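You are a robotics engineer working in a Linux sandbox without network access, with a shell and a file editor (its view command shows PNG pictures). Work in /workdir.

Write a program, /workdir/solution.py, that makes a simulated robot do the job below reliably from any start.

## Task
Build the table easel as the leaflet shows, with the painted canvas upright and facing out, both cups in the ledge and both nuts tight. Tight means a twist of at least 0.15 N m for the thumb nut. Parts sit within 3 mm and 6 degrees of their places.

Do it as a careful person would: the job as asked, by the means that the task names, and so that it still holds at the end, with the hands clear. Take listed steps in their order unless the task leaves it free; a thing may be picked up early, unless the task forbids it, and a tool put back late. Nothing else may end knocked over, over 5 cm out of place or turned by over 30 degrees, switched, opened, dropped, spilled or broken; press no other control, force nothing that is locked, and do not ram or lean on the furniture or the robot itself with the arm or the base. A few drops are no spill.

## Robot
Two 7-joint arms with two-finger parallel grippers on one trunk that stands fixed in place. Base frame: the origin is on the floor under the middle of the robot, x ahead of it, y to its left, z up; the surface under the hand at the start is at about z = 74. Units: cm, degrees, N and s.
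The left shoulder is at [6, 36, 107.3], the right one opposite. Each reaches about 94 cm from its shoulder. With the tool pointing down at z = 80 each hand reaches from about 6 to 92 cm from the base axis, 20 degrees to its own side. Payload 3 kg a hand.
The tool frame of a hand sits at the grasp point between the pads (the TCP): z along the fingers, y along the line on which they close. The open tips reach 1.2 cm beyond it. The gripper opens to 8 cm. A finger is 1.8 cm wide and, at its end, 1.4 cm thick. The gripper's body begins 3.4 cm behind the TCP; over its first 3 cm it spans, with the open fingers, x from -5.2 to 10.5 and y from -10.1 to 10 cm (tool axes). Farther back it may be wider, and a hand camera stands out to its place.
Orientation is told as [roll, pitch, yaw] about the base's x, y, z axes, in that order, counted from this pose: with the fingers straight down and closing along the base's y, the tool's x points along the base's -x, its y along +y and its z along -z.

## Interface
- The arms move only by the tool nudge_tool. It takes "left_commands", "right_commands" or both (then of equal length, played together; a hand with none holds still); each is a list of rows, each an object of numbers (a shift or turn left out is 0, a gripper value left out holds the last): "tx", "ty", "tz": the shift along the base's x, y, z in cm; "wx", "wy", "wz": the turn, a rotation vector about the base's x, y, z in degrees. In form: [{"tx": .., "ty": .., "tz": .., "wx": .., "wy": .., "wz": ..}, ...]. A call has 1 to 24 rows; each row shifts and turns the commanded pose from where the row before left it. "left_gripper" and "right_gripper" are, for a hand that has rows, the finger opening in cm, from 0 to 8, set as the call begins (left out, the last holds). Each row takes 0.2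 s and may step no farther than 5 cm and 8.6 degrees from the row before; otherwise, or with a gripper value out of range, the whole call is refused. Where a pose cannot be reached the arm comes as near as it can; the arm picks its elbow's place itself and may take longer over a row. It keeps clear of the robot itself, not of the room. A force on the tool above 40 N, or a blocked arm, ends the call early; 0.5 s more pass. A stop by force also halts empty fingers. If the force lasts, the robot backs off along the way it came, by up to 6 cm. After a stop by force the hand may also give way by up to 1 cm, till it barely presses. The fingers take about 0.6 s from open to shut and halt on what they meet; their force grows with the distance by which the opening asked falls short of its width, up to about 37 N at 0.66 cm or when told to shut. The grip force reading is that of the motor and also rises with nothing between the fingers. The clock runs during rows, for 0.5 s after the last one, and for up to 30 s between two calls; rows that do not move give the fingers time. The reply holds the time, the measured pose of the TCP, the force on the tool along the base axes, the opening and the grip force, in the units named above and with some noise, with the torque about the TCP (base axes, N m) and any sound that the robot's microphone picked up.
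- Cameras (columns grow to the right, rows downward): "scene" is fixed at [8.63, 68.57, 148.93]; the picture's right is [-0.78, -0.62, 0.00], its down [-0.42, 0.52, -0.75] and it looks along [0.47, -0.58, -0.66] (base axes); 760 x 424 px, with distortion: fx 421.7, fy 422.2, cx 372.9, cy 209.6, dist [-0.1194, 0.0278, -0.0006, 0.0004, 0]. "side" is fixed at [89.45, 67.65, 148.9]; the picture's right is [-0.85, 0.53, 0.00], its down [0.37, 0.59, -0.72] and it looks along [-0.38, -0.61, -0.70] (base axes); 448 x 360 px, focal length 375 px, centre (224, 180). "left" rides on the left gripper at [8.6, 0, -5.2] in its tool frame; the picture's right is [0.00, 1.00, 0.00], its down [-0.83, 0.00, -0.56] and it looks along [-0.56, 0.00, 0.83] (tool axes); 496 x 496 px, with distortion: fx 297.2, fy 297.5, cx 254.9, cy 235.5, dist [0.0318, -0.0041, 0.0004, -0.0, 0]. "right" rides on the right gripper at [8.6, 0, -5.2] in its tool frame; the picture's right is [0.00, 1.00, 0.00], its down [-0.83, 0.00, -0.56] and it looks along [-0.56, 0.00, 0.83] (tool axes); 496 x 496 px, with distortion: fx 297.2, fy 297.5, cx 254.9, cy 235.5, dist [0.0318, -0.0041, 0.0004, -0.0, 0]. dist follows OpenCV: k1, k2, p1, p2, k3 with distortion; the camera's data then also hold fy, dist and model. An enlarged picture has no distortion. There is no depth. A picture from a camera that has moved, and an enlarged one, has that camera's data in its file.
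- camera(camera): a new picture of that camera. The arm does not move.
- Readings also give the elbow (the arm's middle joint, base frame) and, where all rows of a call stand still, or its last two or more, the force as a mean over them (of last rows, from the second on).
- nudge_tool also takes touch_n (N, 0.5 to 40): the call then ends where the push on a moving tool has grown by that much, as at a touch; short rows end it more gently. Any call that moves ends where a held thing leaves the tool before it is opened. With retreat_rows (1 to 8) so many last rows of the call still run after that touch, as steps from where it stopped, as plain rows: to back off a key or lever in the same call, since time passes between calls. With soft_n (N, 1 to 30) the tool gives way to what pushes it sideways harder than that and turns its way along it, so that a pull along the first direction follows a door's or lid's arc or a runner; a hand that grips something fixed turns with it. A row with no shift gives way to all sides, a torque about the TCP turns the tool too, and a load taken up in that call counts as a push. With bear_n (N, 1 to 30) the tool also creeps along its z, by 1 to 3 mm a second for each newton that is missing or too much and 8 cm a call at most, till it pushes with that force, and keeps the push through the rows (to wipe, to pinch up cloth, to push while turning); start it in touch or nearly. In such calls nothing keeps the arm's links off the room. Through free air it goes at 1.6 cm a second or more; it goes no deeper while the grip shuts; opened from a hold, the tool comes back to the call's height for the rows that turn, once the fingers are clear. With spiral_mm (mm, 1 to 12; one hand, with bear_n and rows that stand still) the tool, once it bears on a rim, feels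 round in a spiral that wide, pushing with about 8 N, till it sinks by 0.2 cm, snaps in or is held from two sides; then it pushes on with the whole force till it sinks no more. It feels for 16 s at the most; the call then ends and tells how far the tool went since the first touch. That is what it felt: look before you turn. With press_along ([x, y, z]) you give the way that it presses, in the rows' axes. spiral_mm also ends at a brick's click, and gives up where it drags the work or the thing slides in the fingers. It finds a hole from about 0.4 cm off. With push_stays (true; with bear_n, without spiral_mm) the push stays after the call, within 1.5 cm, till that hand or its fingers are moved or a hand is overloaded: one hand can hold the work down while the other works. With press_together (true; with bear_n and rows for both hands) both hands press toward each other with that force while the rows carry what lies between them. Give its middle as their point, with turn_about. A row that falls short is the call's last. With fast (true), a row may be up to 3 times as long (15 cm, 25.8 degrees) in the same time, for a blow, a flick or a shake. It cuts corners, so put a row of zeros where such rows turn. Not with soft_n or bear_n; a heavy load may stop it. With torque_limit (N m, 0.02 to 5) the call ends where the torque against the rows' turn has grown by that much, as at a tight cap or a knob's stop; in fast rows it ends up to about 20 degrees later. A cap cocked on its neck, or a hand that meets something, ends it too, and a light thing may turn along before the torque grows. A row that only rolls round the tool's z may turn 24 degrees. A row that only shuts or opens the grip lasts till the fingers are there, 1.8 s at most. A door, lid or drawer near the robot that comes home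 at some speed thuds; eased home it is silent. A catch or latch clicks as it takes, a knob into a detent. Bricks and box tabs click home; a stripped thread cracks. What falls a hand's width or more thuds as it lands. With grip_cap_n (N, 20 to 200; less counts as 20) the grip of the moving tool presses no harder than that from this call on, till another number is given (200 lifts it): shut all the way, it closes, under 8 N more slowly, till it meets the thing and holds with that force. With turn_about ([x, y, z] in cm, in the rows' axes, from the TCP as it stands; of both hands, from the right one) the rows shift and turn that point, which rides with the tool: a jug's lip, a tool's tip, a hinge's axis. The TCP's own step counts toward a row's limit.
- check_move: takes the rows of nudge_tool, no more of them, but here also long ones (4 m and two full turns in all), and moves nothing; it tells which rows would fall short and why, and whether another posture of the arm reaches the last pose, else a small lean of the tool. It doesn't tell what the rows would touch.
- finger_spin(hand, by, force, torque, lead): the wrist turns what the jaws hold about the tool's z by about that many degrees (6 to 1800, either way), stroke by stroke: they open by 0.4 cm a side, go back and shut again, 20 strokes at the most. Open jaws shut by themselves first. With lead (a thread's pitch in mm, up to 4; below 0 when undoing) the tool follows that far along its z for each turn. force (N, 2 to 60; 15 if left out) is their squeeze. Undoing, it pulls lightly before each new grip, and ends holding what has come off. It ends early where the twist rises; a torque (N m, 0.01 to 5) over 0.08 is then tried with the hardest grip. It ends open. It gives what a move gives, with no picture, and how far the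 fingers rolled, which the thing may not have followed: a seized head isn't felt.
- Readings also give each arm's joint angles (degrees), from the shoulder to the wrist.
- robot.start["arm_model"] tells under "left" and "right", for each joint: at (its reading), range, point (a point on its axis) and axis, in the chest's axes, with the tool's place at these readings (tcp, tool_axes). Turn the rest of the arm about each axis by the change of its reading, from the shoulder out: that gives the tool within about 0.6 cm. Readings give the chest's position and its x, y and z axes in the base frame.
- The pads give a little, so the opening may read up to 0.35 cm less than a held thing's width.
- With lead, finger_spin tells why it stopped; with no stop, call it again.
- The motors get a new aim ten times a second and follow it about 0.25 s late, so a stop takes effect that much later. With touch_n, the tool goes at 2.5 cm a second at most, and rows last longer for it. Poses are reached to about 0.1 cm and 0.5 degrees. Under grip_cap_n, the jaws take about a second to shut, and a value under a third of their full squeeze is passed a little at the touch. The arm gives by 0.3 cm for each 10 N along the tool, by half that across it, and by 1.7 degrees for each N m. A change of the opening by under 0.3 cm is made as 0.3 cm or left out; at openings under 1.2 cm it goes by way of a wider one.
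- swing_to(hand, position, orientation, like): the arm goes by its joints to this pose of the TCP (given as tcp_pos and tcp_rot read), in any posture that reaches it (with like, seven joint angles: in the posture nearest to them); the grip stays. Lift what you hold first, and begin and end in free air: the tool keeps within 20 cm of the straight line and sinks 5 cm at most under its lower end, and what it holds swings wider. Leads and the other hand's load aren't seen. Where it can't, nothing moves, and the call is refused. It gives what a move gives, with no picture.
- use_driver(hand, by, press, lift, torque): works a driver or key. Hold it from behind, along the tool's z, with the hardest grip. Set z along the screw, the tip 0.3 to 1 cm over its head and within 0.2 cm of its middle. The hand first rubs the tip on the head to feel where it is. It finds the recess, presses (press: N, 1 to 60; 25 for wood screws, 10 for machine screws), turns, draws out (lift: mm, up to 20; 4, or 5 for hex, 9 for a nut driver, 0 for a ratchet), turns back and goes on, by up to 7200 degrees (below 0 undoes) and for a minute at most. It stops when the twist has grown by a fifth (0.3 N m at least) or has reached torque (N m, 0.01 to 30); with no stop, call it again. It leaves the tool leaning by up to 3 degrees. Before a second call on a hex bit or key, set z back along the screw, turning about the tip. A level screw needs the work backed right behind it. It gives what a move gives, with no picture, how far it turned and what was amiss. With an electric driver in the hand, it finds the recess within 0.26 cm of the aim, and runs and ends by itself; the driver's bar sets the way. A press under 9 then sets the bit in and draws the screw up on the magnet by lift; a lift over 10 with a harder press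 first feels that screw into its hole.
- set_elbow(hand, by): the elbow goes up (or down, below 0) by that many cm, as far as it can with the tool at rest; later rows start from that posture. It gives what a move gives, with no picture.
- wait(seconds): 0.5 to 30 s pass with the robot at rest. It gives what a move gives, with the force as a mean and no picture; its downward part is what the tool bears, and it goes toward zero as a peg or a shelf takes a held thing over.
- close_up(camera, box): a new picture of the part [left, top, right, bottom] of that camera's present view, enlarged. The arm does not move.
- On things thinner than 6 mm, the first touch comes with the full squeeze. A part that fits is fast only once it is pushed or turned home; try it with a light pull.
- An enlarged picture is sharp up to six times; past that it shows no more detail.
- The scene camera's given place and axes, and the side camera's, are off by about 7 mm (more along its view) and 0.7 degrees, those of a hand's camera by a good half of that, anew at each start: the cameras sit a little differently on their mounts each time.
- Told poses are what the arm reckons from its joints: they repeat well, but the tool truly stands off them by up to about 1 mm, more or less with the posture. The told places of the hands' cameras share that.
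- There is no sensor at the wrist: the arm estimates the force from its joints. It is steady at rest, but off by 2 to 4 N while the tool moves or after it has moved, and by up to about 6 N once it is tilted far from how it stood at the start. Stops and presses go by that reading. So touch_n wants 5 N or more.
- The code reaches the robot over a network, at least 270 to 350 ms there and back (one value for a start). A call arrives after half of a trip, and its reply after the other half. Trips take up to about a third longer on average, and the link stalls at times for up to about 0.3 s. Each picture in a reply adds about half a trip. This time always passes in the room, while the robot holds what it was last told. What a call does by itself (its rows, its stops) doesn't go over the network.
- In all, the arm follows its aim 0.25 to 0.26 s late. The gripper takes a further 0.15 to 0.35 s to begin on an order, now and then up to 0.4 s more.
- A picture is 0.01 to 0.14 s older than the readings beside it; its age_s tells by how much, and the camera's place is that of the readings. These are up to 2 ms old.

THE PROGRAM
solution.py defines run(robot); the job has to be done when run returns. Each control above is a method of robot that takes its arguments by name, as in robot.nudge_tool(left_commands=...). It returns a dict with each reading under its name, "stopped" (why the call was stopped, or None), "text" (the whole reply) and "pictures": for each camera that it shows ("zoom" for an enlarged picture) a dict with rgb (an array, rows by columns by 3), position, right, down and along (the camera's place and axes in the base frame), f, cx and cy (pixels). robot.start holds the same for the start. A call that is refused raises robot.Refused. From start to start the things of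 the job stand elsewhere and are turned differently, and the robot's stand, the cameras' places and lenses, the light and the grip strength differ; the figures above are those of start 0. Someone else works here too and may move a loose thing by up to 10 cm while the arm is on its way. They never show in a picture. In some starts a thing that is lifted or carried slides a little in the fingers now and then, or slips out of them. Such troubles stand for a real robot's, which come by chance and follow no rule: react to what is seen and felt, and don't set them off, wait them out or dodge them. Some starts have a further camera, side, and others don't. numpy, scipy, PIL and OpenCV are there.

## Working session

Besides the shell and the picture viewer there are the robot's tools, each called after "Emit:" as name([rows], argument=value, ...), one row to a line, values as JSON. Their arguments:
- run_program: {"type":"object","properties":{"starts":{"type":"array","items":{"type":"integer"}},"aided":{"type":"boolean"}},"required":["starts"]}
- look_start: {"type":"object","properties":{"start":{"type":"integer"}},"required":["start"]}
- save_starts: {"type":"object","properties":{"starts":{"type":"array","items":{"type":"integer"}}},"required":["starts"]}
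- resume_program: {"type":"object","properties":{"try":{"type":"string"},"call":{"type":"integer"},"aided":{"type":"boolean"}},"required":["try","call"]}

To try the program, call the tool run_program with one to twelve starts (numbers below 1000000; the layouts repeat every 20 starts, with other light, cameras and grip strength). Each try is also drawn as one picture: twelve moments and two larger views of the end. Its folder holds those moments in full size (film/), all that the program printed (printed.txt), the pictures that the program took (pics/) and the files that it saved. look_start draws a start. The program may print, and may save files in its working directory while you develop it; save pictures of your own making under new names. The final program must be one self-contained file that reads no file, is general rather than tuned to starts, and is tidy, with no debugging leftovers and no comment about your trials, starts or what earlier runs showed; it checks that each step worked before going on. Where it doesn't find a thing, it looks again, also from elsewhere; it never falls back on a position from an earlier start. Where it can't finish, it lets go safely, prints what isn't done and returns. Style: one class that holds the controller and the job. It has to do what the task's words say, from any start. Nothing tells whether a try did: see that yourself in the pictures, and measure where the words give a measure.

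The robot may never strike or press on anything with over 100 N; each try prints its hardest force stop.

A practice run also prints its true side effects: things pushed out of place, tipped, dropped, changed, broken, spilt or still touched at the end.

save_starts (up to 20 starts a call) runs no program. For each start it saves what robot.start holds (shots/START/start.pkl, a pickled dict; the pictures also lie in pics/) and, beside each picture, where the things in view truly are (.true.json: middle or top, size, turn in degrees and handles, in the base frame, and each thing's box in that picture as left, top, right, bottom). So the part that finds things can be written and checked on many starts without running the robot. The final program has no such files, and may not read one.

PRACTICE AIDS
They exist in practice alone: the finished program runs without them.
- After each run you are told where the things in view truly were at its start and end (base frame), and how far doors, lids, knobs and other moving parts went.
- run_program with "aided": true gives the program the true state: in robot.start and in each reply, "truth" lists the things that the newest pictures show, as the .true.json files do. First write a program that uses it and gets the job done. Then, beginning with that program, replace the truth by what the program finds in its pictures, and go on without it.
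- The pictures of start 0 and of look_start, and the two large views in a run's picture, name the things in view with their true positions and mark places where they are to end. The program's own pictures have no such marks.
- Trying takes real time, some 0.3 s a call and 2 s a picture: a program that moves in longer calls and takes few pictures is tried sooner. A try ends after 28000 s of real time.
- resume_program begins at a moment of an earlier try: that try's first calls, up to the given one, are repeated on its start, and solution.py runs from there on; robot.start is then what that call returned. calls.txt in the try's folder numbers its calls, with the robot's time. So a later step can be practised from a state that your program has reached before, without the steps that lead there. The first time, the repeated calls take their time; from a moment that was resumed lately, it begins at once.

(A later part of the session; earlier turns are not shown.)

Emit:
run_program(starts=[210,211,214,203,204,205,206,207,208,209,212,213])

```text
start 210: the program ran to its end; ended at 2016 s after 847 calls; force stops 0; side effects: none; picture: runs/040_start210/film.png
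truly, at the start (base frame, cm): easel base middle [60.1, 12.1, 76.2], turned -90.0 degrees; front stretcher middle [55.6, 34.0, 75.8], turned -90.0 degrees; upright middle [45.9, 37.5, 75.8], turned -155.0 degrees; corner brace middle [47.4, -2.0, 75.6], turned -110.0 degrees; corner brace middle [47.4, -9.7, 75.6], turned -110.0 degrees; upright middle [50.9, 37.5, 75.8], turned -155.0 degrees; corner brace middle [47.5, -17.4, 75.6], turned -110.0 degrees; corner brace middle [47.5, -25.1, 75.6], turned -110.0 degrees; canvas ledge middle [73.7, 39.2, 75.7], turned 65.0 degrees; painted canvas middle [69.7, -9.9, 82.4], turned -90.0 degrees; clamp rail middle [61.5, -9.4, 75.8], turned -90.0 degrees; dipper cup middle [75.9, 5.8, 75.7], turned 18.0 degrees; dipper cup middle [39.0, 8.6, 75.5], turned 93.0 degrees; thumb nut middle [47.6, 5.9, 75.5], turned -43.0 degrees; thumb nut middle [55.4, 0.4, 75.5], turned -7.0 degrees; long grey parts board middle [58.1, 12.1, 75.0], turned -90.0 degrees
truly, at the end (base frame, cm): easel base middle [53.6, 15.1, 76.2], turned -90.0 degrees; front stretcher middle [45.9, 15.0, 77.8], turned -90.0 degrees; upright middle [53.5, 9.1, 88.0], turned -92.0 degrees; corner brace middle [56.8, 21.0, 79.0], turned -90.0 degrees; corner brace middle [56.8, 9.0, 79.0], turned -89.0 degrees; upright middle [53.5, 21.1, 88.0], turned -93.0 degrees; corner brace middle [50.4, 21.1, 79.0], turned 90.0 degrees; corner brace middle [50.5, 9.1, 79.0], turned 90.0 degrees; canvas ledge middle [52.6, 15.1, 82.4], turned -90.0 degrees; painted canvas middle [51.4, 15.0, 90.2], turned -89.0 degrees; clamp rail middle [52.2, 15.1, 98.1], turned -89.0 degrees; dipper cup middle [52.7, 4.1, 84.0], turned 71.0 degrees; dipper cup middle [52.5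, 26.1, 84.0], turned 153.0 degrees; thumb nut middle [53.3, 21.1, 99.6], turned 161.0 degrees; thumb nut middle [53.4, 9.2, 99.6], turned 27.0 degrees; folded white t-shirt middle [53.7, -47.0, 77.1], turned -89.0 degrees
[847] FINISHED

start 211: the program ran to its end; ended at 2246 s after 976 calls; force stops 0; side effects: none; picture: runs/040_start211/film.png
truly, at the start (base frame, cm): easel base middle [54.1, 23.1, 76.2], turned -94.0 degrees; front stretcher middle [45.1, 44.1, 75.8], turned -91.0 degrees; upright middle [35.4, 47.7, 75.8], turned -166.0 degrees; corner brace middle [36.3, 8.2, 75.6], turned -113.0 degrees; corner brace middle [36.3, 0.5, 75.6], turned -113.0 degrees; upright middle [40.4, 47.7, 75.8], turned -166.0 degrees; corner brace middle [36.2, -7.2, 75.6], turned -113.0 degrees; corner brace middle [36.1, -14.9, 75.6], turned -113.0 degrees; canvas ledge middle [55.2, 47.3, 75.8], turned -91.0 degrees; painted canvas middle [58.5, 0.0, 82.4], turned -91.0 degrees; clamp rail middle [50.3, 0.6, 75.8], turned -91.0 degrees; dipper cup middle [56.0, -15.2, 76.6], turned -66.0 degrees; dipper cup middle [66.9, 10.9, 75.5], turned -90.0 degrees; thumb nut middle [43.3, 8.6, 75.5], turned 89.0 degrees; thumb nut middle [43.2, 2.6, 75.5], turned 89.0 degrees; long grey parts board middle [47.2, 22.1, 75.0], turned -91.0 degrees
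truly, at the end (base frame, cm): easel base middle [51.7, 25.0, 76.2], turned -91.0 degrees; front stretcher middle [44.0, 25.1, 77.8], turned -90.0 degrees; upright middle [51.7, 19.0, 88.0], turned 176.0 degrees; corner brace middle [48.6, 31.0, 79.0], turned 89.0 degrees; corner brace middle [54.8, 19.0, 79.0], turned -90.0 degrees; upright middle [51.8, 31.0, 88.0], turned 176.0 degrees; corner brace middle [48.5, 19.0, 79.0], turned 89.0 degrees; corner brace middle [55.0, 31.0, 79.0], turned -91.0 degrees; canvas ledge middle [50.7, 25.0, 82.4], turned -91.0 degrees; painted canvas middle [49.6, 24.9, 90.2], turned -90.0 degrees; clamp rail middle [50.5, 25.1, 98.0], turned -91.0 degrees; dipper cup middle [50.5, 14.0, 84.0], turned -145.0 degrees; dipper cup middle [50.8, 36.0, 84.0], turned 148.0 degrees; thumb nut middle [51.8, 30.9, 99.5], turned -14.0 degrees; thumb nut middle [51.7, 19.0, 99.5], turned -175.0 degrees; yellow petal middle [61.2, -77.0, 74.8], turned 8.0 degrees
[201] Trouble: the left hand did not arrive (stopped in row 7 (left hand): the held thing left the tool).
[312] Trouble: the fingers met something on their way round the brace.
[665] Trouble: the right hand did not arrive (stopped in row 5 (right hand): the held thing left the tool).
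[802] Trouble: the left hand did not arrive (stopped in row 18 (left hand): the held thing left the tool).
[976] FINISHED

start 214: the program ran to its end; ended at 1922 s after 793 calls; force stops 0; side effects: none; picture: runs/040_start214/film.png
truly, at the start (base frame, cm): easel base middle [45.9, 12.1, 76.2], turned -92.0 degrees; front stretcher middle [42.3, 34.2, 75.8], turned -92.0 degrees; upright middle [32.8, 38.1, 75.8], turned -169.0 degrees; corner brace middle [32.7, -1.5, 75.6], turned -115.0 degrees; corner brace middle [32.4, -9.2, 75.6], turned -115.0 degrees; upright middle [37.8, 37.9, 75.8], turned -169.0 degrees; corner brace middle [32.1, -16.8, 75.6], turned -115.0 degrees; corner brace middle [31.9, -24.5, 75.6], turned -115.0 degrees; canvas ledge middle [59.7, 41.2, 75.8], turned 115.0 degrees; painted canvas middle [54.6, -10.2, 82.4], turned -92.0 degrees; clamp rail middle [46.5, -9.4, 75.8], turned -92.0 degrees; dipper cup middle [55.7, -21.4, 76.6], turned 133.0 degrees; dipper cup middle [45.8, -22.5, 76.6], turned -55.0 degrees; thumb nut middle [45.8, 1.6, 75.5], turned -4.0 degrees; thumb nut middle [39.4, -7.2, 75.5], turned 88.0 degrees; leaflet middle [80.3, 7.8, 87.3], turned -91.0 degrees
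truly, at the end (base frame, cm): easel base middle [48.5, 15.1, 76.2], turned -92.0 degrees; front stretcher middle [40.9, 15.4, 77.8], turned 89.0 degrees; upright middle [48.7, 21.1, 88.0], turned -5.0 degrees; corner brace middle [51.9, 21.0, 79.0], turned -92.0 degrees; corner brace middle [51.5, 9.1, 79.0], turned -91.0 degrees; upright middle [48.4, 9.2, 88.0], turned 176.0 degrees; corner brace middle [45.5, 21.2, 79.0], turned 89.0 degrees; corner brace middle [45.2, 9.2, 79.0], turned 88.0 degrees; canvas ledge middle [47.5, 15.2, 82.4], turned -92.0 degrees; painted canvas middle [46.3, 15.2, 90.2], turned -92.0 degrees; clamp rail middle [47.3, 15.2, 98.0], turned -91.0 degrees; dipper cup middle [47.1, 4.2, 84.0], turned 69.0 degrees; dipper cup middle [47.9, 26.2, 84.0], turned -92.0 degrees; thumb nut middle [48.4, 9.2, 99.5], turned 59.0 degrees; thumb nut middle [48.7, 21.0, 99.5], turned -161.0 degrees; yellow t-shirt middle [65.7, -45.4, 76.8], its own corners (two of the hem, then the upper outer ends) [[72.0, -47.2, 74.2], [69.1, -38.5, 74.2], [66.1, -35.8, 74.1], [70.1, -53.6, 74.1]], the middle of its top edge [55.7, -43.3, 74.2], 20% lying open
[299] Trouble: the brace is not where it was expected.
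[793] FINISHED

start 203: the program ran to its end; ended at 1832 s after 764 calls; force stops 0; side effects: none; picture: runs/040_start203/film.png
truly, at the start (base frame, cm): easel base middle [57.8, 8.9, 76.1], turned -92.0 degrees; front stretcher middle [45.1, 29.7, 75.8], turned -91.0 degrees; upright middle [35.5, 33.5, 75.8], turned -165.0 degrees; corner brace middle [35.7, -6.1, 75.6], turned -114.0 degrees; corner brace middle [35.5, -13.8, 75.6], turned -114.0 degrees; upright middle [40.5, 33.3, 75.8], turned -165.0 degrees; corner brace middle [35.3, -21.5, 75.6], turned -114.0 degrees; corner brace middle [35.1, -29.2, 75.6], turned -114.0 degrees; canvas ledge middle [54.0, 33.0, 75.8], turned -91.0 degrees; painted canvas middle [57.7, -14.7, 82.4], turned -91.0 degrees; clamp rail middle [49.5, -13.9, 75.8], turned -91.0 degrees; dipper cup middle [35.3, 1.1, 76.6], turned -85.0 degrees; dipper cup middle [40.6, -37.5, 75.5], turned -4.0 degrees; thumb nut middle [41.8, -3.8, 75.5], turned -147.0 degrees; thumb nut middle [41.9, -14.5, 75.5], turned -78.0 degrees; leaflet middle [84.4, 2.8, 87.3], turned -92.0 degrees
truly, at the end (base frame, cm): easel base middle [51.4, 10.5, 76.2], turned -92.0 degrees; front stretcher middle [43.8, 10.7, 77.8], turned 88.0 degrees; upright middle [51.3, 4.5, 88.0], turned -96.0 degrees; corner brace middle [54.8, 16.4, 79.0], turned -92.0 degrees; corner brace middle [54.4, 4.4, 79.0], turned -91.0 degrees; upright middle [51.6, 16.5, 88.0], turned 174.0 degrees; corner brace middle [48.5, 16.6, 79.0], turned 88.0 degrees; corner brace middle [48.1, 4.6, 79.0], turned 88.0 degrees; canvas ledge middle [50.4, 10.5, 82.4], turned -92.0 degrees; painted canvas middle [49.3, 10.5, 90.2], turned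 -91.0 degrees; clamp rail middle [50.2, 10.6, 98.0], turned -92.0 degrees; dipper cup middle [50.1, -0.4, 84.0], turned -59.0 degrees; dipper cup middle [50.7, 21.5, 84.0], turned -49.0 degrees; thumb nut middle [51.6, 16.5, 99.5], turned -105.0 degrees; thumb nut middle [51.3, 4.5, 99.5], turned -80.0 degrees; folded white t-shirt middle [43.7, -52.0, 77.1], turned -89.0 degrees
[764] FINISHED

start 204: the program ran to its end; ended at 1979 s after 858 calls; force stops 0; side effects: none; picture: runs/040_start204/film.png
truly, at the start (base frame, cm): easel base middle [62.9, 17.9, 76.2], turned 97.0 degrees; front stretcher middle [53.9, 36.6, 75.8], turned -90.0 degrees; upright middle [44.2, 40.2, 75.8], turned -163.0 degrees; corner brace middle [45.4, 0.6, 75.6], turned -112.0 degrees; corner brace middle [45.4, -7.1, 75.6], turned -112.0 degrees; upright middle [49.2, 40.1, 75.8], turned -163.0 degrees; corner brace middle [45.4, -14.8, 75.6], turned -112.0 degrees; corner brace middle [45.4, -22.5, 75.6], turned -112.0 degrees; canvas ledge middle [71.0, 42.7, 75.8], turned 28.0 degrees; painted canvas middle [67.6, -7.4, 82.4], turned -90.0 degrees; clamp rail middle [59.4, -6.9, 75.8], turned -90.0 degrees; dipper cup middle [56.3, -25.3, 76.6], turned -121.0 degrees; dipper cup middle [43.5, 9.7, 76.6], turned -46.0 degrees; thumb nut middle [54.5, 4.1, 75.5], turned -86.0 degrees; thumb nut middle [50.7, -5.5, 75.5], turned -155.0 degrees; long grey parts board middle [56.2, 14.6, 75.0], turned -90.0 degrees
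truly, at the end (base frame, cm): easel base middle [52.0, 17.4, 76.2], turned -90.0 degrees; front stretcher middle [44.3, 17.4, 77.8], turned -90.0 degrees; upright middle [51.9, 11.4, 88.0], turned 178.0 degrees; corner brace middle [55.2, 11.4, 79.0], turned -90.0 degrees; corner brace middle [55.2, 23.4, 79.0], turned -90.0 degrees; upright middle [51.9, 23.4, 88.0], turned -93.0 degrees; corner brace middle [48.8, 23.4, 79.0], turned 88.0 degrees; corner brace middle [48.9, 11.4, 79.0], turned 90.0 degrees; canvas ledge middle [50.9, 17.4, 82.4], turned -90.0 degrees; painted canvas middle [49.8, 17.5, 90.2], turned -90.0 degrees; clamp rail middle [50.6, 17.5, 98.0], turned -89.0 degrees; dipper cup middle [50.9, 6.5, 84.0], turned 162.0 degrees; dipper cup middle [50.9, 28.4, 84.0], turned 0.0 degrees; thumb nut middle [51.8, 11.4, 99.5], turned -16.0 degrees; thumb nut middle [51.8, 23.4, 99.5], turned -56.0 degrees; folded white t-shirt middle [53.7, -47.0, 77.1], turned -89.0 degrees
[613] Trouble: the right hand did not arrive (stopped in row 4 (right hand): the held thing left the tool).
[793] Trouble: the left hand did not arrive (stopped in row 3 (left hand): the held thing left the tool).
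[858] FINISHED

start 205: the program ran to its end; ended at 1946 s after 850 calls; force stops 0; side effects: none; picture: runs/040_start205/film.png
truly, at the start (base frame, cm): easel base middle [44.7, 21.7, 76.2], turned -88.0 degrees; front stretcher middle [39.7, 43.5, 75.8], turned -88.0 degrees; upright middle [29.9, 46.8, 75.8], turned -165.0 degrees; corner brace middle [32.3, 7.3, 75.6], turned -110.0 degrees; corner brace middle [32.6, -0.4, 75.6], turned -110.0 degrees; upright middle [34.9, 46.9, 75.8], turned -165.0 degrees; corner brace middle [32.8, -8.1, 75.6], turned -110.0 degrees; corner brace middle [33.1, -15.8, 75.6], turned -110.0 degrees; canvas ledge middle [57.0, 51.0, 75.8], turned 56.0 degrees; painted canvas middle [54.8, 0.0, 82.4], turned -88.0 degrees; clamp rail middle [46.6, 0.2, 75.8], turned -88.0 degrees; dipper cup middle [53.3, -10.9, 76.6], turned -77.0 degrees; dipper cup middle [41.3, -14.9, 76.6], turned 35.0 degrees; thumb nut middle [39.3, 8.0, 75.5], turned 92.0 degrees; thumb nut middle [40.4, -1.0, 75.5], turned -112.0 degrees; long grey parts board middle [42.7, 21.6, 75.0], turned -88.0 degrees
truly, at the end (base frame, cm): easel base middle [47.1, 24.8, 76.2], turned -89.0 degrees; front stretcher middle [39.4, 24.6, 77.8], turned -89.0 degrees; upright middle [46.9, 30.7, 88.0], turned -2.0 degrees; corner brace middle [50.4, 18.8, 79.0], turned -88.0 degrees; corner brace middle [43.8, 30.7, 79.0], turned 91.0 degrees; upright middle [47.2, 18.8, 88.0], turned 177.0 degrees; corner brace middle [44.1, 18.7, 79.0], turned 91.0 degrees; corner brace middle [50.1, 30.8, 79.0], turned -89.0 degrees; canvas ledge middle [46.1, 24.7, 82.4], turned -89.0 degrees; painted canvas middle [44.9, 24.7, 90.2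], turned -88.0 degrees; clamp rail middle [45.8, 24.8, 98.0], turned -88.0 degrees; dipper cup middle [46.4, 13.8, 84.0], turned -156.0 degrees; dipper cup middle [45.8, 35.7, 84.0], turned 163.0 degrees; thumb nut middle [47.2, 18.8, 99.5], turned -170.0 degrees; thumb nut middle [46.8, 30.7, 99.5], turned -157.0 degrees; yellow petal middle [56.2, -77.0, 74.8], turned 8.0 degrees
[254] Trouble: the fingers met something on their way round the brace.
[850] FINISHED

start 206: the program ran to its end; ended at 1850 s after 786 calls; force stops 0; side effects: none; picture: runs/040_start206/film.png
truly, at the start (base frame, cm): easel base middle [55.4, 7.2, 76.2], turned 171.0 degrees; front stretcher middle [50.0, 28.6, 75.8], turned -95.0 degrees; upright middle [40.7, 33.0, 75.8], turned -155.0 degrees; corner brace middle [38.2, -6.5, 75.6], turned -115.0 degrees; corner brace middle [37.5, -14.2, 75.6], turned -115.0 degrees; upright middle [45.7, 32.5, 75.8], turned -155.0 degrees; corner brace middle [36.8, -21.8, 75.6], turned -115.0 degrees; corner brace middle [36.1, -29.5, 75.6], turned -115.0 degrees; canvas ledge middle [61.2, 34.3, 75.8], turned -106.0 degrees; painted canvas middle [59.7, -16.5, 82.4], turned -95.0 degrees; clamp rail middle [51.5, -15.3, 75.8], turned -95.0 degrees; dipper cup middle [36.9, 1.1, 76.6], turned -170.0 degrees; dipper cup middle [43.8, -23.8, 76.6], turned -159.0 degrees; thumb nut middle [43.3, -7.0, 75.5], turned 5.0 degrees; thumb nut middle [44.7, -12.6, 75.5], turned 85.0 degrees; folded white t-shirt middle [43.7, -52.0, 77.1], turned -89.0 degrees
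truly, at the end (base frame, cm): easel base middle [52.4, 9.2, 76.2], turned -96.0 degrees; front stretcher middle [44.8, 10.0, 77.8], turned 84.0 degrees; upright middle [51.8, 3.3, 88.0], turned -99.0 degrees; corner brace middle [56.1, 14.9, 79.0], turned -96.0 degrees; corner brace middle [54.9, 3.0, 79.0], turned -95.0 degrees; upright middle [53.0, 15.2, 88.0], turned -100.0 degrees; corner brace middle [49.8, 15.6, 79.0], turned 84.0 degrees; corner brace middle [48.6, 3.6, 79.0], turned 84.0 degrees; canvas ledge middle [51.4, 9.3, 82.4], turned -96.0 degrees; painted canvas middle [50.2, 9.4, 90.2], turned -96.0 degrees; clamp rail middle [51.2, 9.4, 98.0], turned -96.0 degrees; dipper cup middle [52.5, 20.3, 84.0], turned 116.0 degrees; dipper cup middle [50.3, -1.6, 84.0], turned 98.0 degrees; thumb nut middle [51.8, 3.3, 99.5], turned -114.0 degrees; thumb nut middle [53.0, 15.1, 99.5], turned -146.0 degrees; folded white t-shirt middle [43.7, -52.0, 77.1], turned -89.0 degrees
[786] FINISHED

start 207: the program ran to its end; ended at 1858 s after 778 calls; force stops 0; side effects: none; picture: runs/040_start207/film.png
truly, at the start (base frame, cm): easel base middle [47.9, 17.4, 76.1], turned -88.0 degrees; front stretcher middle [55.4, 38.7, 75.8], turned -89.0 degrees; upright middle [45.6, 42.0, 75.8], turned -33.0 degrees; corner brace middle [47.7, 2.5, 75.6], turned -105.0 degrees; corner brace middle [47.8, -5.2, 75.6], turned -105.0 degrees; upright middle [50.6, 42.1, 75.8], turned -33.0 degrees; corner brace middle [48.0, -12.9, 75.6], turned -105.0 degrees; corner brace middle [48.2, -20.6, 75.6], turned -105.0 degrees; canvas ledge middle [70.3, 45.7, 75.8], turned -68.0 degrees; painted canvas middle [70.1, -5.1, 82.4],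 turned -89.0 degrees; clamp rail middle [61.9, -4.7, 75.8], turned -89.0 degrees; dipper cup middle [58.9, -17.0, 76.6], turned -84.0 degrees; dipper cup middle [68.9, -16.2, 76.6], turned 25.0 degrees; thumb nut middle [54.6, 3.1, 75.5], turned 91.0 degrees; thumb nut middle [53.6, -4.9, 75.5], turned -3.0 degrees; folded white t-shirt middle [53.7, -42.0, 77.1], turned -89.0 degrees
truly, at the end (base frame, cm): easel base middle [53.6, 19.6, 76.2], turned -89.0 degrees; front stretcher middle [45.9, 19.5, 77.8], turned 91.0 degrees; upright middle [53.5, 25.6, 88.0], turned 178.0 degrees; corner brace middle [56.8, 13.6, 79.0], turned -89.0 degrees; corner brace middle [56.7, 25.7, 79.0], turned -89.0 degrees; upright middle [53.7, 13.6, 88.0], turned -91.0 degrees; corner brace middle [50.5, 13.5, 79.0], turned 91.0 degrees; corner brace middle [50.3, 25.6, 79.0], turned 91.0 degrees; canvas ledge middle [52.6, 19.6, 82.4], turned -89.0 degrees; painted canvas middle [51.4, 19.7, 90.2], turned -89.0 degrees; clamp rail middle [52.4, 19.7, 98.0], turned -89.0 degrees; dipper cup middle [52.7, 8.6, 84.0], turned -144.0 degrees; dipper cup middle [52.4, 30.6, 84.0], turned -71.0 degrees; thumb nut middle [53.5, 25.6, 99.5], turned 10.0 degrees; thumb nut middle [53.7, 13.6, 99.5], turned -22.0 degrees; folded white t-shirt middle [53.7, -42.0, 77.1], turned -89.0 degrees
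[778] FINISHED

start 208: the program ran to its end; ended at 1958 s after 818 calls; force stops 0; side effects: none; picture: runs/040_start208/film.png
truly, at the start (base frame, cm): easel base middle [60.0, 12.3, 76.2], turned -93.0 degrees; front stretcher middle [56.6, 34.5, 75.8], turned -93.0 degrees; upright middle [47.1, 38.4, 75.8], turned -137.0 degrees; corner brace middle [46.6, -1.1, 75.6], turned -112.0 degrees; corner brace middle [46.3, -8.8, 75.6], turned -112.0 degrees; upright middle [52.1, 38.2, 75.8], turned -137.0 degrees; corner brace middle [45.9, -16.5, 75.6], turned -112.0 degrees; corner brace middle [45.6, -24.2, 75.6], turned -112.0 degrees; canvas ledge middle [65.6, 37.6, 75.8], turned -93.0 degrees; painted canvas middle [68.5, -10.1, 82.4], turned -93.0 degrees; clamp rail middle [60.3, -9.2, 75.8], turned -93.0 degrees; dipper cup middle [44.8, 16.6, 76.6], turned -34.0 degrees; dipper cup middle [56.8, -22.1, 76.6], turned 167.0 degrees; thumb nut middle [54.2, 0.8, 75.5], turned -48.0 degrees; thumb nut middle [54.2, -8.7, 75.5], turned -100.0 degrees; long grey parts board middle [58.0, 12.4, 75.0], turned -93.0 degrees
truly, at the end (base frame, cm): easel base middle [53.6, 15.6, 76.2], turned -92.0 degrees; front stretcher middle [46.0, 15.9, 77.8], turned -92.0 degrees; upright middle [53.4, 9.6, 88.0], turned -95.0 degrees; corner brace middle [57.0, 21.5, 79.0], turned -92.0 degrees; corner brace middle [56.6, 9.5, 79.0], turned -92.0 degrees; upright middle [53.8, 21.6, 88.0], turned -96.0 degrees; corner brace middle [50.2, 9.7, 79.0], turned 88.0 degrees; corner brace middle [50.7, 21.7, 79.0], turned 88.0 degrees; canvas ledge middle [52.6, 15.6, 82.4], turned -92.0 degrees; painted canvas middle [51.5, 15.7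, 90.2], turned -92.0 degrees; clamp rail middle [52.4, 15.7, 98.0], turned -92.0 degrees; dipper cup middle [53.0, 26.7, 84.0], turned 80.0 degrees; dipper cup middle [52.3, 4.6, 84.0], turned 59.0 degrees; thumb nut middle [53.4, 9.6, 99.5], turned -131.0 degrees; thumb nut middle [53.8, 21.6, 99.5], turned -33.0 degrees; folded white t-shirt middle [53.7, -47.0, 77.1], turned -89.0 degrees
[818] FINISHED

start 209: the program ran to its end; ended at 1885 s after 788 calls; force stops 0; side effects: none; picture: runs/040_start209/film.png
truly, at the start (base frame, cm): easel base middle [52.2, 21.6, 76.2], turned -91.0 degrees; front stretcher middle [48.2, 43.7, 75.8], turned -91.0 degrees; upright middle [38.5, 47.3, 75.8], turned -164.0 degrees; corner brace middle [39.3, 7.8, 75.6], turned -112.0 degrees; corner brace middle [39.2, 0.1, 75.6], turned -112.0 degrees; upright middle [43.5, 47.3, 75.8], turned -164.0 degrees; corner brace middle [39.1, -7.6, 75.6], turned -112.0 degrees; corner brace middle [39.0, -15.3, 75.6], turned -112.0 degrees; canvas ledge middle [64.8, 52.1, 75.8], turned -129.0 degrees; painted canvas middle [61.4, -0.5, 82.4], turned -91.0 degrees; clamp rail middle [53.3, 0.1, 75.8], turned -91.0 degrees; dipper cup middle [57.8, -14.6, 76.6], turned -86.0 degrees; dipper cup middle [46.4, -5.4, 76.6], turned 70.0 degrees; thumb nut middle [47.9, 10.5, 75.5], turned 161.0 degrees; thumb nut middle [44.7, 0.9, 75.5], turned 13.0 degrees; folded white t-shirt middle [48.7, -37.0, 77.1], turned -89.0 degrees
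truly, at the end (base frame, cm): easel base middle [52.2, 24.6, 76.2], turned -91.0 degrees; front stretcher middle [44.6, 24.7, 77.8], turned -91.0 degrees; upright middle [52.3, 30.5, 88.0], turned -95.0 degrees; corner brace middle [49.2, 30.6, 79.0], turned 89.0 degrees; corner brace middle [55.5, 30.5, 79.0], turned -91.0 degrees; upright middle [52.1, 18.6, 88.0], turned 176.0 degrees; corner brace middle [55.3, 18.5, 79.0], turned -91.0 degrees; corner brace middle [49.0, 18.6, 79.0], turned 89.0 degrees; canvas ledge middle [51.2, 24.6, 82.4], turned -91.0 degrees; painted canvas middle [50.1, 24.5, 90.2], turned -91.0 degrees; clamp rail middle [51.0, 24.6, 98.0], turned -91.0 degrees; dipper cup middle [51.0, 13.6, 84.0], turned 167.0 degrees; dipper cup middle [51.4, 35.6, 84.0], turned 159.0 degrees; thumb nut middle [52.3, 30.5, 99.5], turned 117.0 degrees; thumb nut middle [52.1, 18.6, 99.5], turned -97.0 degrees; dotted petal middle [56.2, -77.0, 74.9], turned -11.0 degrees
[788] FINISHED

start 212: the program ran to its end; ended at 1841 s after 767 calls; force stops 0; side effects: none; picture: runs/040_start212/film.png
truly, at the start (base frame, cm): easel base middle [44.4, 17.8, 76.2], turned -88.0 degrees; front stretcher middle [46.2, 40.0, 75.8], turned -90.0 degrees; upright middle [36.5, 43.5, 75.8], turned -130.0 degrees; corner brace middle [37.8, 4.0, 75.6], turned -109.0 degrees; corner brace middle [37.8, -3.7, 75.6], turned -109.0 degrees; upright middle [41.5, 43.5, 75.8], turned -130.0 degrees; corner brace middle [37.8, -11.4, 75.6], turned -109.0 degrees; corner brace middle [37.8, -19.1, 75.6], turned -109.0 degrees; canvas ledge middle [64.9, 34.2, 75.6], turned -77.0 degrees; painted canvas middle [60.0, -4.0, 82.4],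 turned -90.0 degrees; clamp rail middle [51.8, -3.5, 75.8], turned -90.0 degrees; dipper cup middle [65.2, 2.0, 76.1], turned 24.0 degrees; dipper cup middle [49.9, -15.9, 76.6], turned -152.0 degrees; thumb nut middle [43.5, 5.2, 75.5], turned 121.0 degrees; thumb nut middle [44.7, -1.5, 75.5], turned 90.0 degrees; yellow t-shirt middle [70.7, -40.4, 76.8], its own corners (two of the hem, then the upper outer ends) [[77.0, -42.2, 74.2], [74.1, -33.5, 74.2], [71.1, -30.8, 74.1], [75.1, -48.6, 74.1]], the middle of its top edge [60.7, -38.3, 74.2], 20% lying open
truly, at the end (base frame, cm): easel base middle [52.2, 21.0, 76.2], turned -90.0 degrees; front stretcher middle [44.5, 21.1, 77.8], turned 90.0 degrees; upright middle [52.2, 27.0, 88.0], turned -94.0 degrees; corner brace middle [55.3, 15.0, 79.0], turned -90.0 degrees; corner brace middle [55.4, 27.0, 79.0], turned -90.0 degrees; upright middle [52.1, 15.1, 88.0], turned 176.0 degrees; corner brace middle [49.0, 27.1, 79.0], turned 89.0 degrees; corner brace middle [48.9, 15.1, 79.0], turned 90.0 degrees; canvas ledge middle [51.1, 21.0, 82.4], turned -90.0 degrees; painted canvas middle [50.0, 21.0, 90.2], turned -90.0 degrees; clamp rail middle [50.9, 21.1, 98.0], turned -90.0 degrees; dipper cup middle [51.1, 10.0, 84.0], turned 110.0 degrees; dipper cup middle [51.2, 32.0, 84.0], turned -118.0 degrees; thumb nut middle [52.1, 27.0, 99.5], turned 97.0 degrees; thumb nut middle [52.1, 15.1, 99.5], turned -23.0 degrees; folded white t-shirt middle [43.7, -42.0, 77.1], turned -89.0 degrees
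[121] Trouble: the stretcher is not where it was expected.
[767] FINISHED

start 213: the program ran to its end; ended at 2011 s after 868 calls; force stops 0; side effects: none; picture: runs/040_start213/film.png
truly, at the start (base frame, cm): easel base middle [68.6, 21.3, 76.2], turned 13.0 degrees; front stretcher middle [56.9, 44.0, 75.8], turned -90.0 degrees; upright middle [47.2, 47.5, 75.8], turned -155.0 degrees; corner brace middle [48.4, 8.0, 75.6], turned -111.0 degrees; corner brace middle [48.4, 0.3, 75.6], turned -111.0 degrees; upright middle [52.2, 47.5, 75.8], turned -155.0 degrees; corner brace middle [48.4, -7.4, 75.6], turned -111.0 degrees; corner brace middle [48.4, -15.1, 75.6], turned -111.0 degrees; canvas ledge middle [65.1, 49.1, 75.8], turned -100.0 degrees; painted canvas middle [70.7, 0.0, 82.4], turned -90.0 degrees; clamp rail middle [62.5, 0.5, 75.8], turned -90.0 degrees; dipper cup middle [52.5, 25.6, 76.6], turned -153.0 degrees; dipper cup middle [56.2, -22.9, 75.5], turned -1.0 degrees; thumb nut middle [53.6, 0.9, 75.5], turned 60.0 degrees; thumb nut middle [48.8, 17.8, 75.5], turned 47.0 degrees; long grey parts board middle [59.2, 22.0, 75.0], turned -90.0 degrees
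truly, at the end (base frame, cm): easel base middle [54.8, 24.9, 76.2], turned -90.0 degrees; front stretcher middle [47.1, 24.9, 77.8], turned 90.0 degrees; upright middle [54.8, 30.9, 88.0], turned -94.0 degrees; corner brace middle [58.0, 30.9, 79.0], turned -91.0 degrees; corner brace middle [57.9, 18.8, 79.0], turned -90.0 degrees; upright middle [54.7, 18.8, 88.0], turned -93.0 degrees; corner brace middle [51.6, 30.9, 79.0], turned 90.0 degrees; corner brace middle [51.6, 18.9, 79.0], turned 89.0 degrees; canvas ledge middle [53.8, 24.9, 82.4], turned -90.0 degrees; painted canvas middle [52.6, 24.8, 90.2], turned -90.0 degrees; clamp rail middle [53.5, 24.8, 98.0], turned -90.0 degrees; dipper cup middle [53.7, 13.9, 84.0], turned 172.0 degrees; dipper cup middle [53.8, 35.8, 84.0], turned 16.0 degrees; thumb nut middle [54.7, 18.8, 99.5], turned -53.0 degrees; thumb nut middle [54.8, 30.9, 99.5], turned 168.0 degrees; folded white t-shirt middle [53.7, -37.0, 77.1], turned -89.0 degrees
[98] Trouble: the nut is not where it was expected.
[526] Trouble: the left hand was stopped (stopped in row 4 (left hand): the held thing left the tool).
[868] FINISHED
```

```bash
cd /workdir; ls; ls src tmp | head -150; wc -l src/*.py; df -h . | tail -1
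```

```text
log.txt
pics
runs
shots
solution.py
src
start0
tmp
src:
a_model.py
b_motion.py
build.py
c_vision.py
d_find.py
d_search.py
devtools.py
e_plan.py
f_handle.py
g_job.py
h_build.py
x_cups.py
x_dev.py
x_run1.py
x_survey.py
x_t.py

tmp:
a.png
all.png
b.png
cal.py
cal0.pkl
chk.py
common.py
cupb.py
cupfit.py
cupm.py
dev.json
e.py
ed.py
f1.txt
f2.txt
finals.pkl
finals.txt
flip.py
geo.py
gl0.pkl
gl1.pkl
insp.py
joined.py
lib.py
log.sh
meas.py
mem.txt
mont.py
mouths.pkl
mv.py
odd.py
pics.py
plan.py
q.py
q2.py
resurvey.py
s0.txt
s1.txt
s2.txt
sim.py
slips.py
src_035
src_038
srch.py
st.pkl
t.py
t1.py
t10.py
t11.py
t12.py
t13.py
t14.py
t15.py
t16.py
t2.py
t2b.py
t3.py
t4.py
t5.py
t6.pkl
t6.py
t7.py
t8.py
t9.py
trace.py
truth.py
twin.py
v1.py
views.py
why.py
   366 src/a_model.py
   296 src/b_motion.py
     5 src/build.py
   223 src/c_vision.py
   263 src/d_find.py
    82 src/d_search.py
    21 src/devtools.py
   225 src/e_plan.py
   422 src/f_handle.py
   122 src/g_job.py
    14 src/h_build.py
    18 src/x_cups.py
   185 src/x_dev.py
    18 src/x_run1.py
    14 src/x_survey.py
    18 src/x_t.py
  2292 total
/dev/vda        252G   22G   60G  27% /
```

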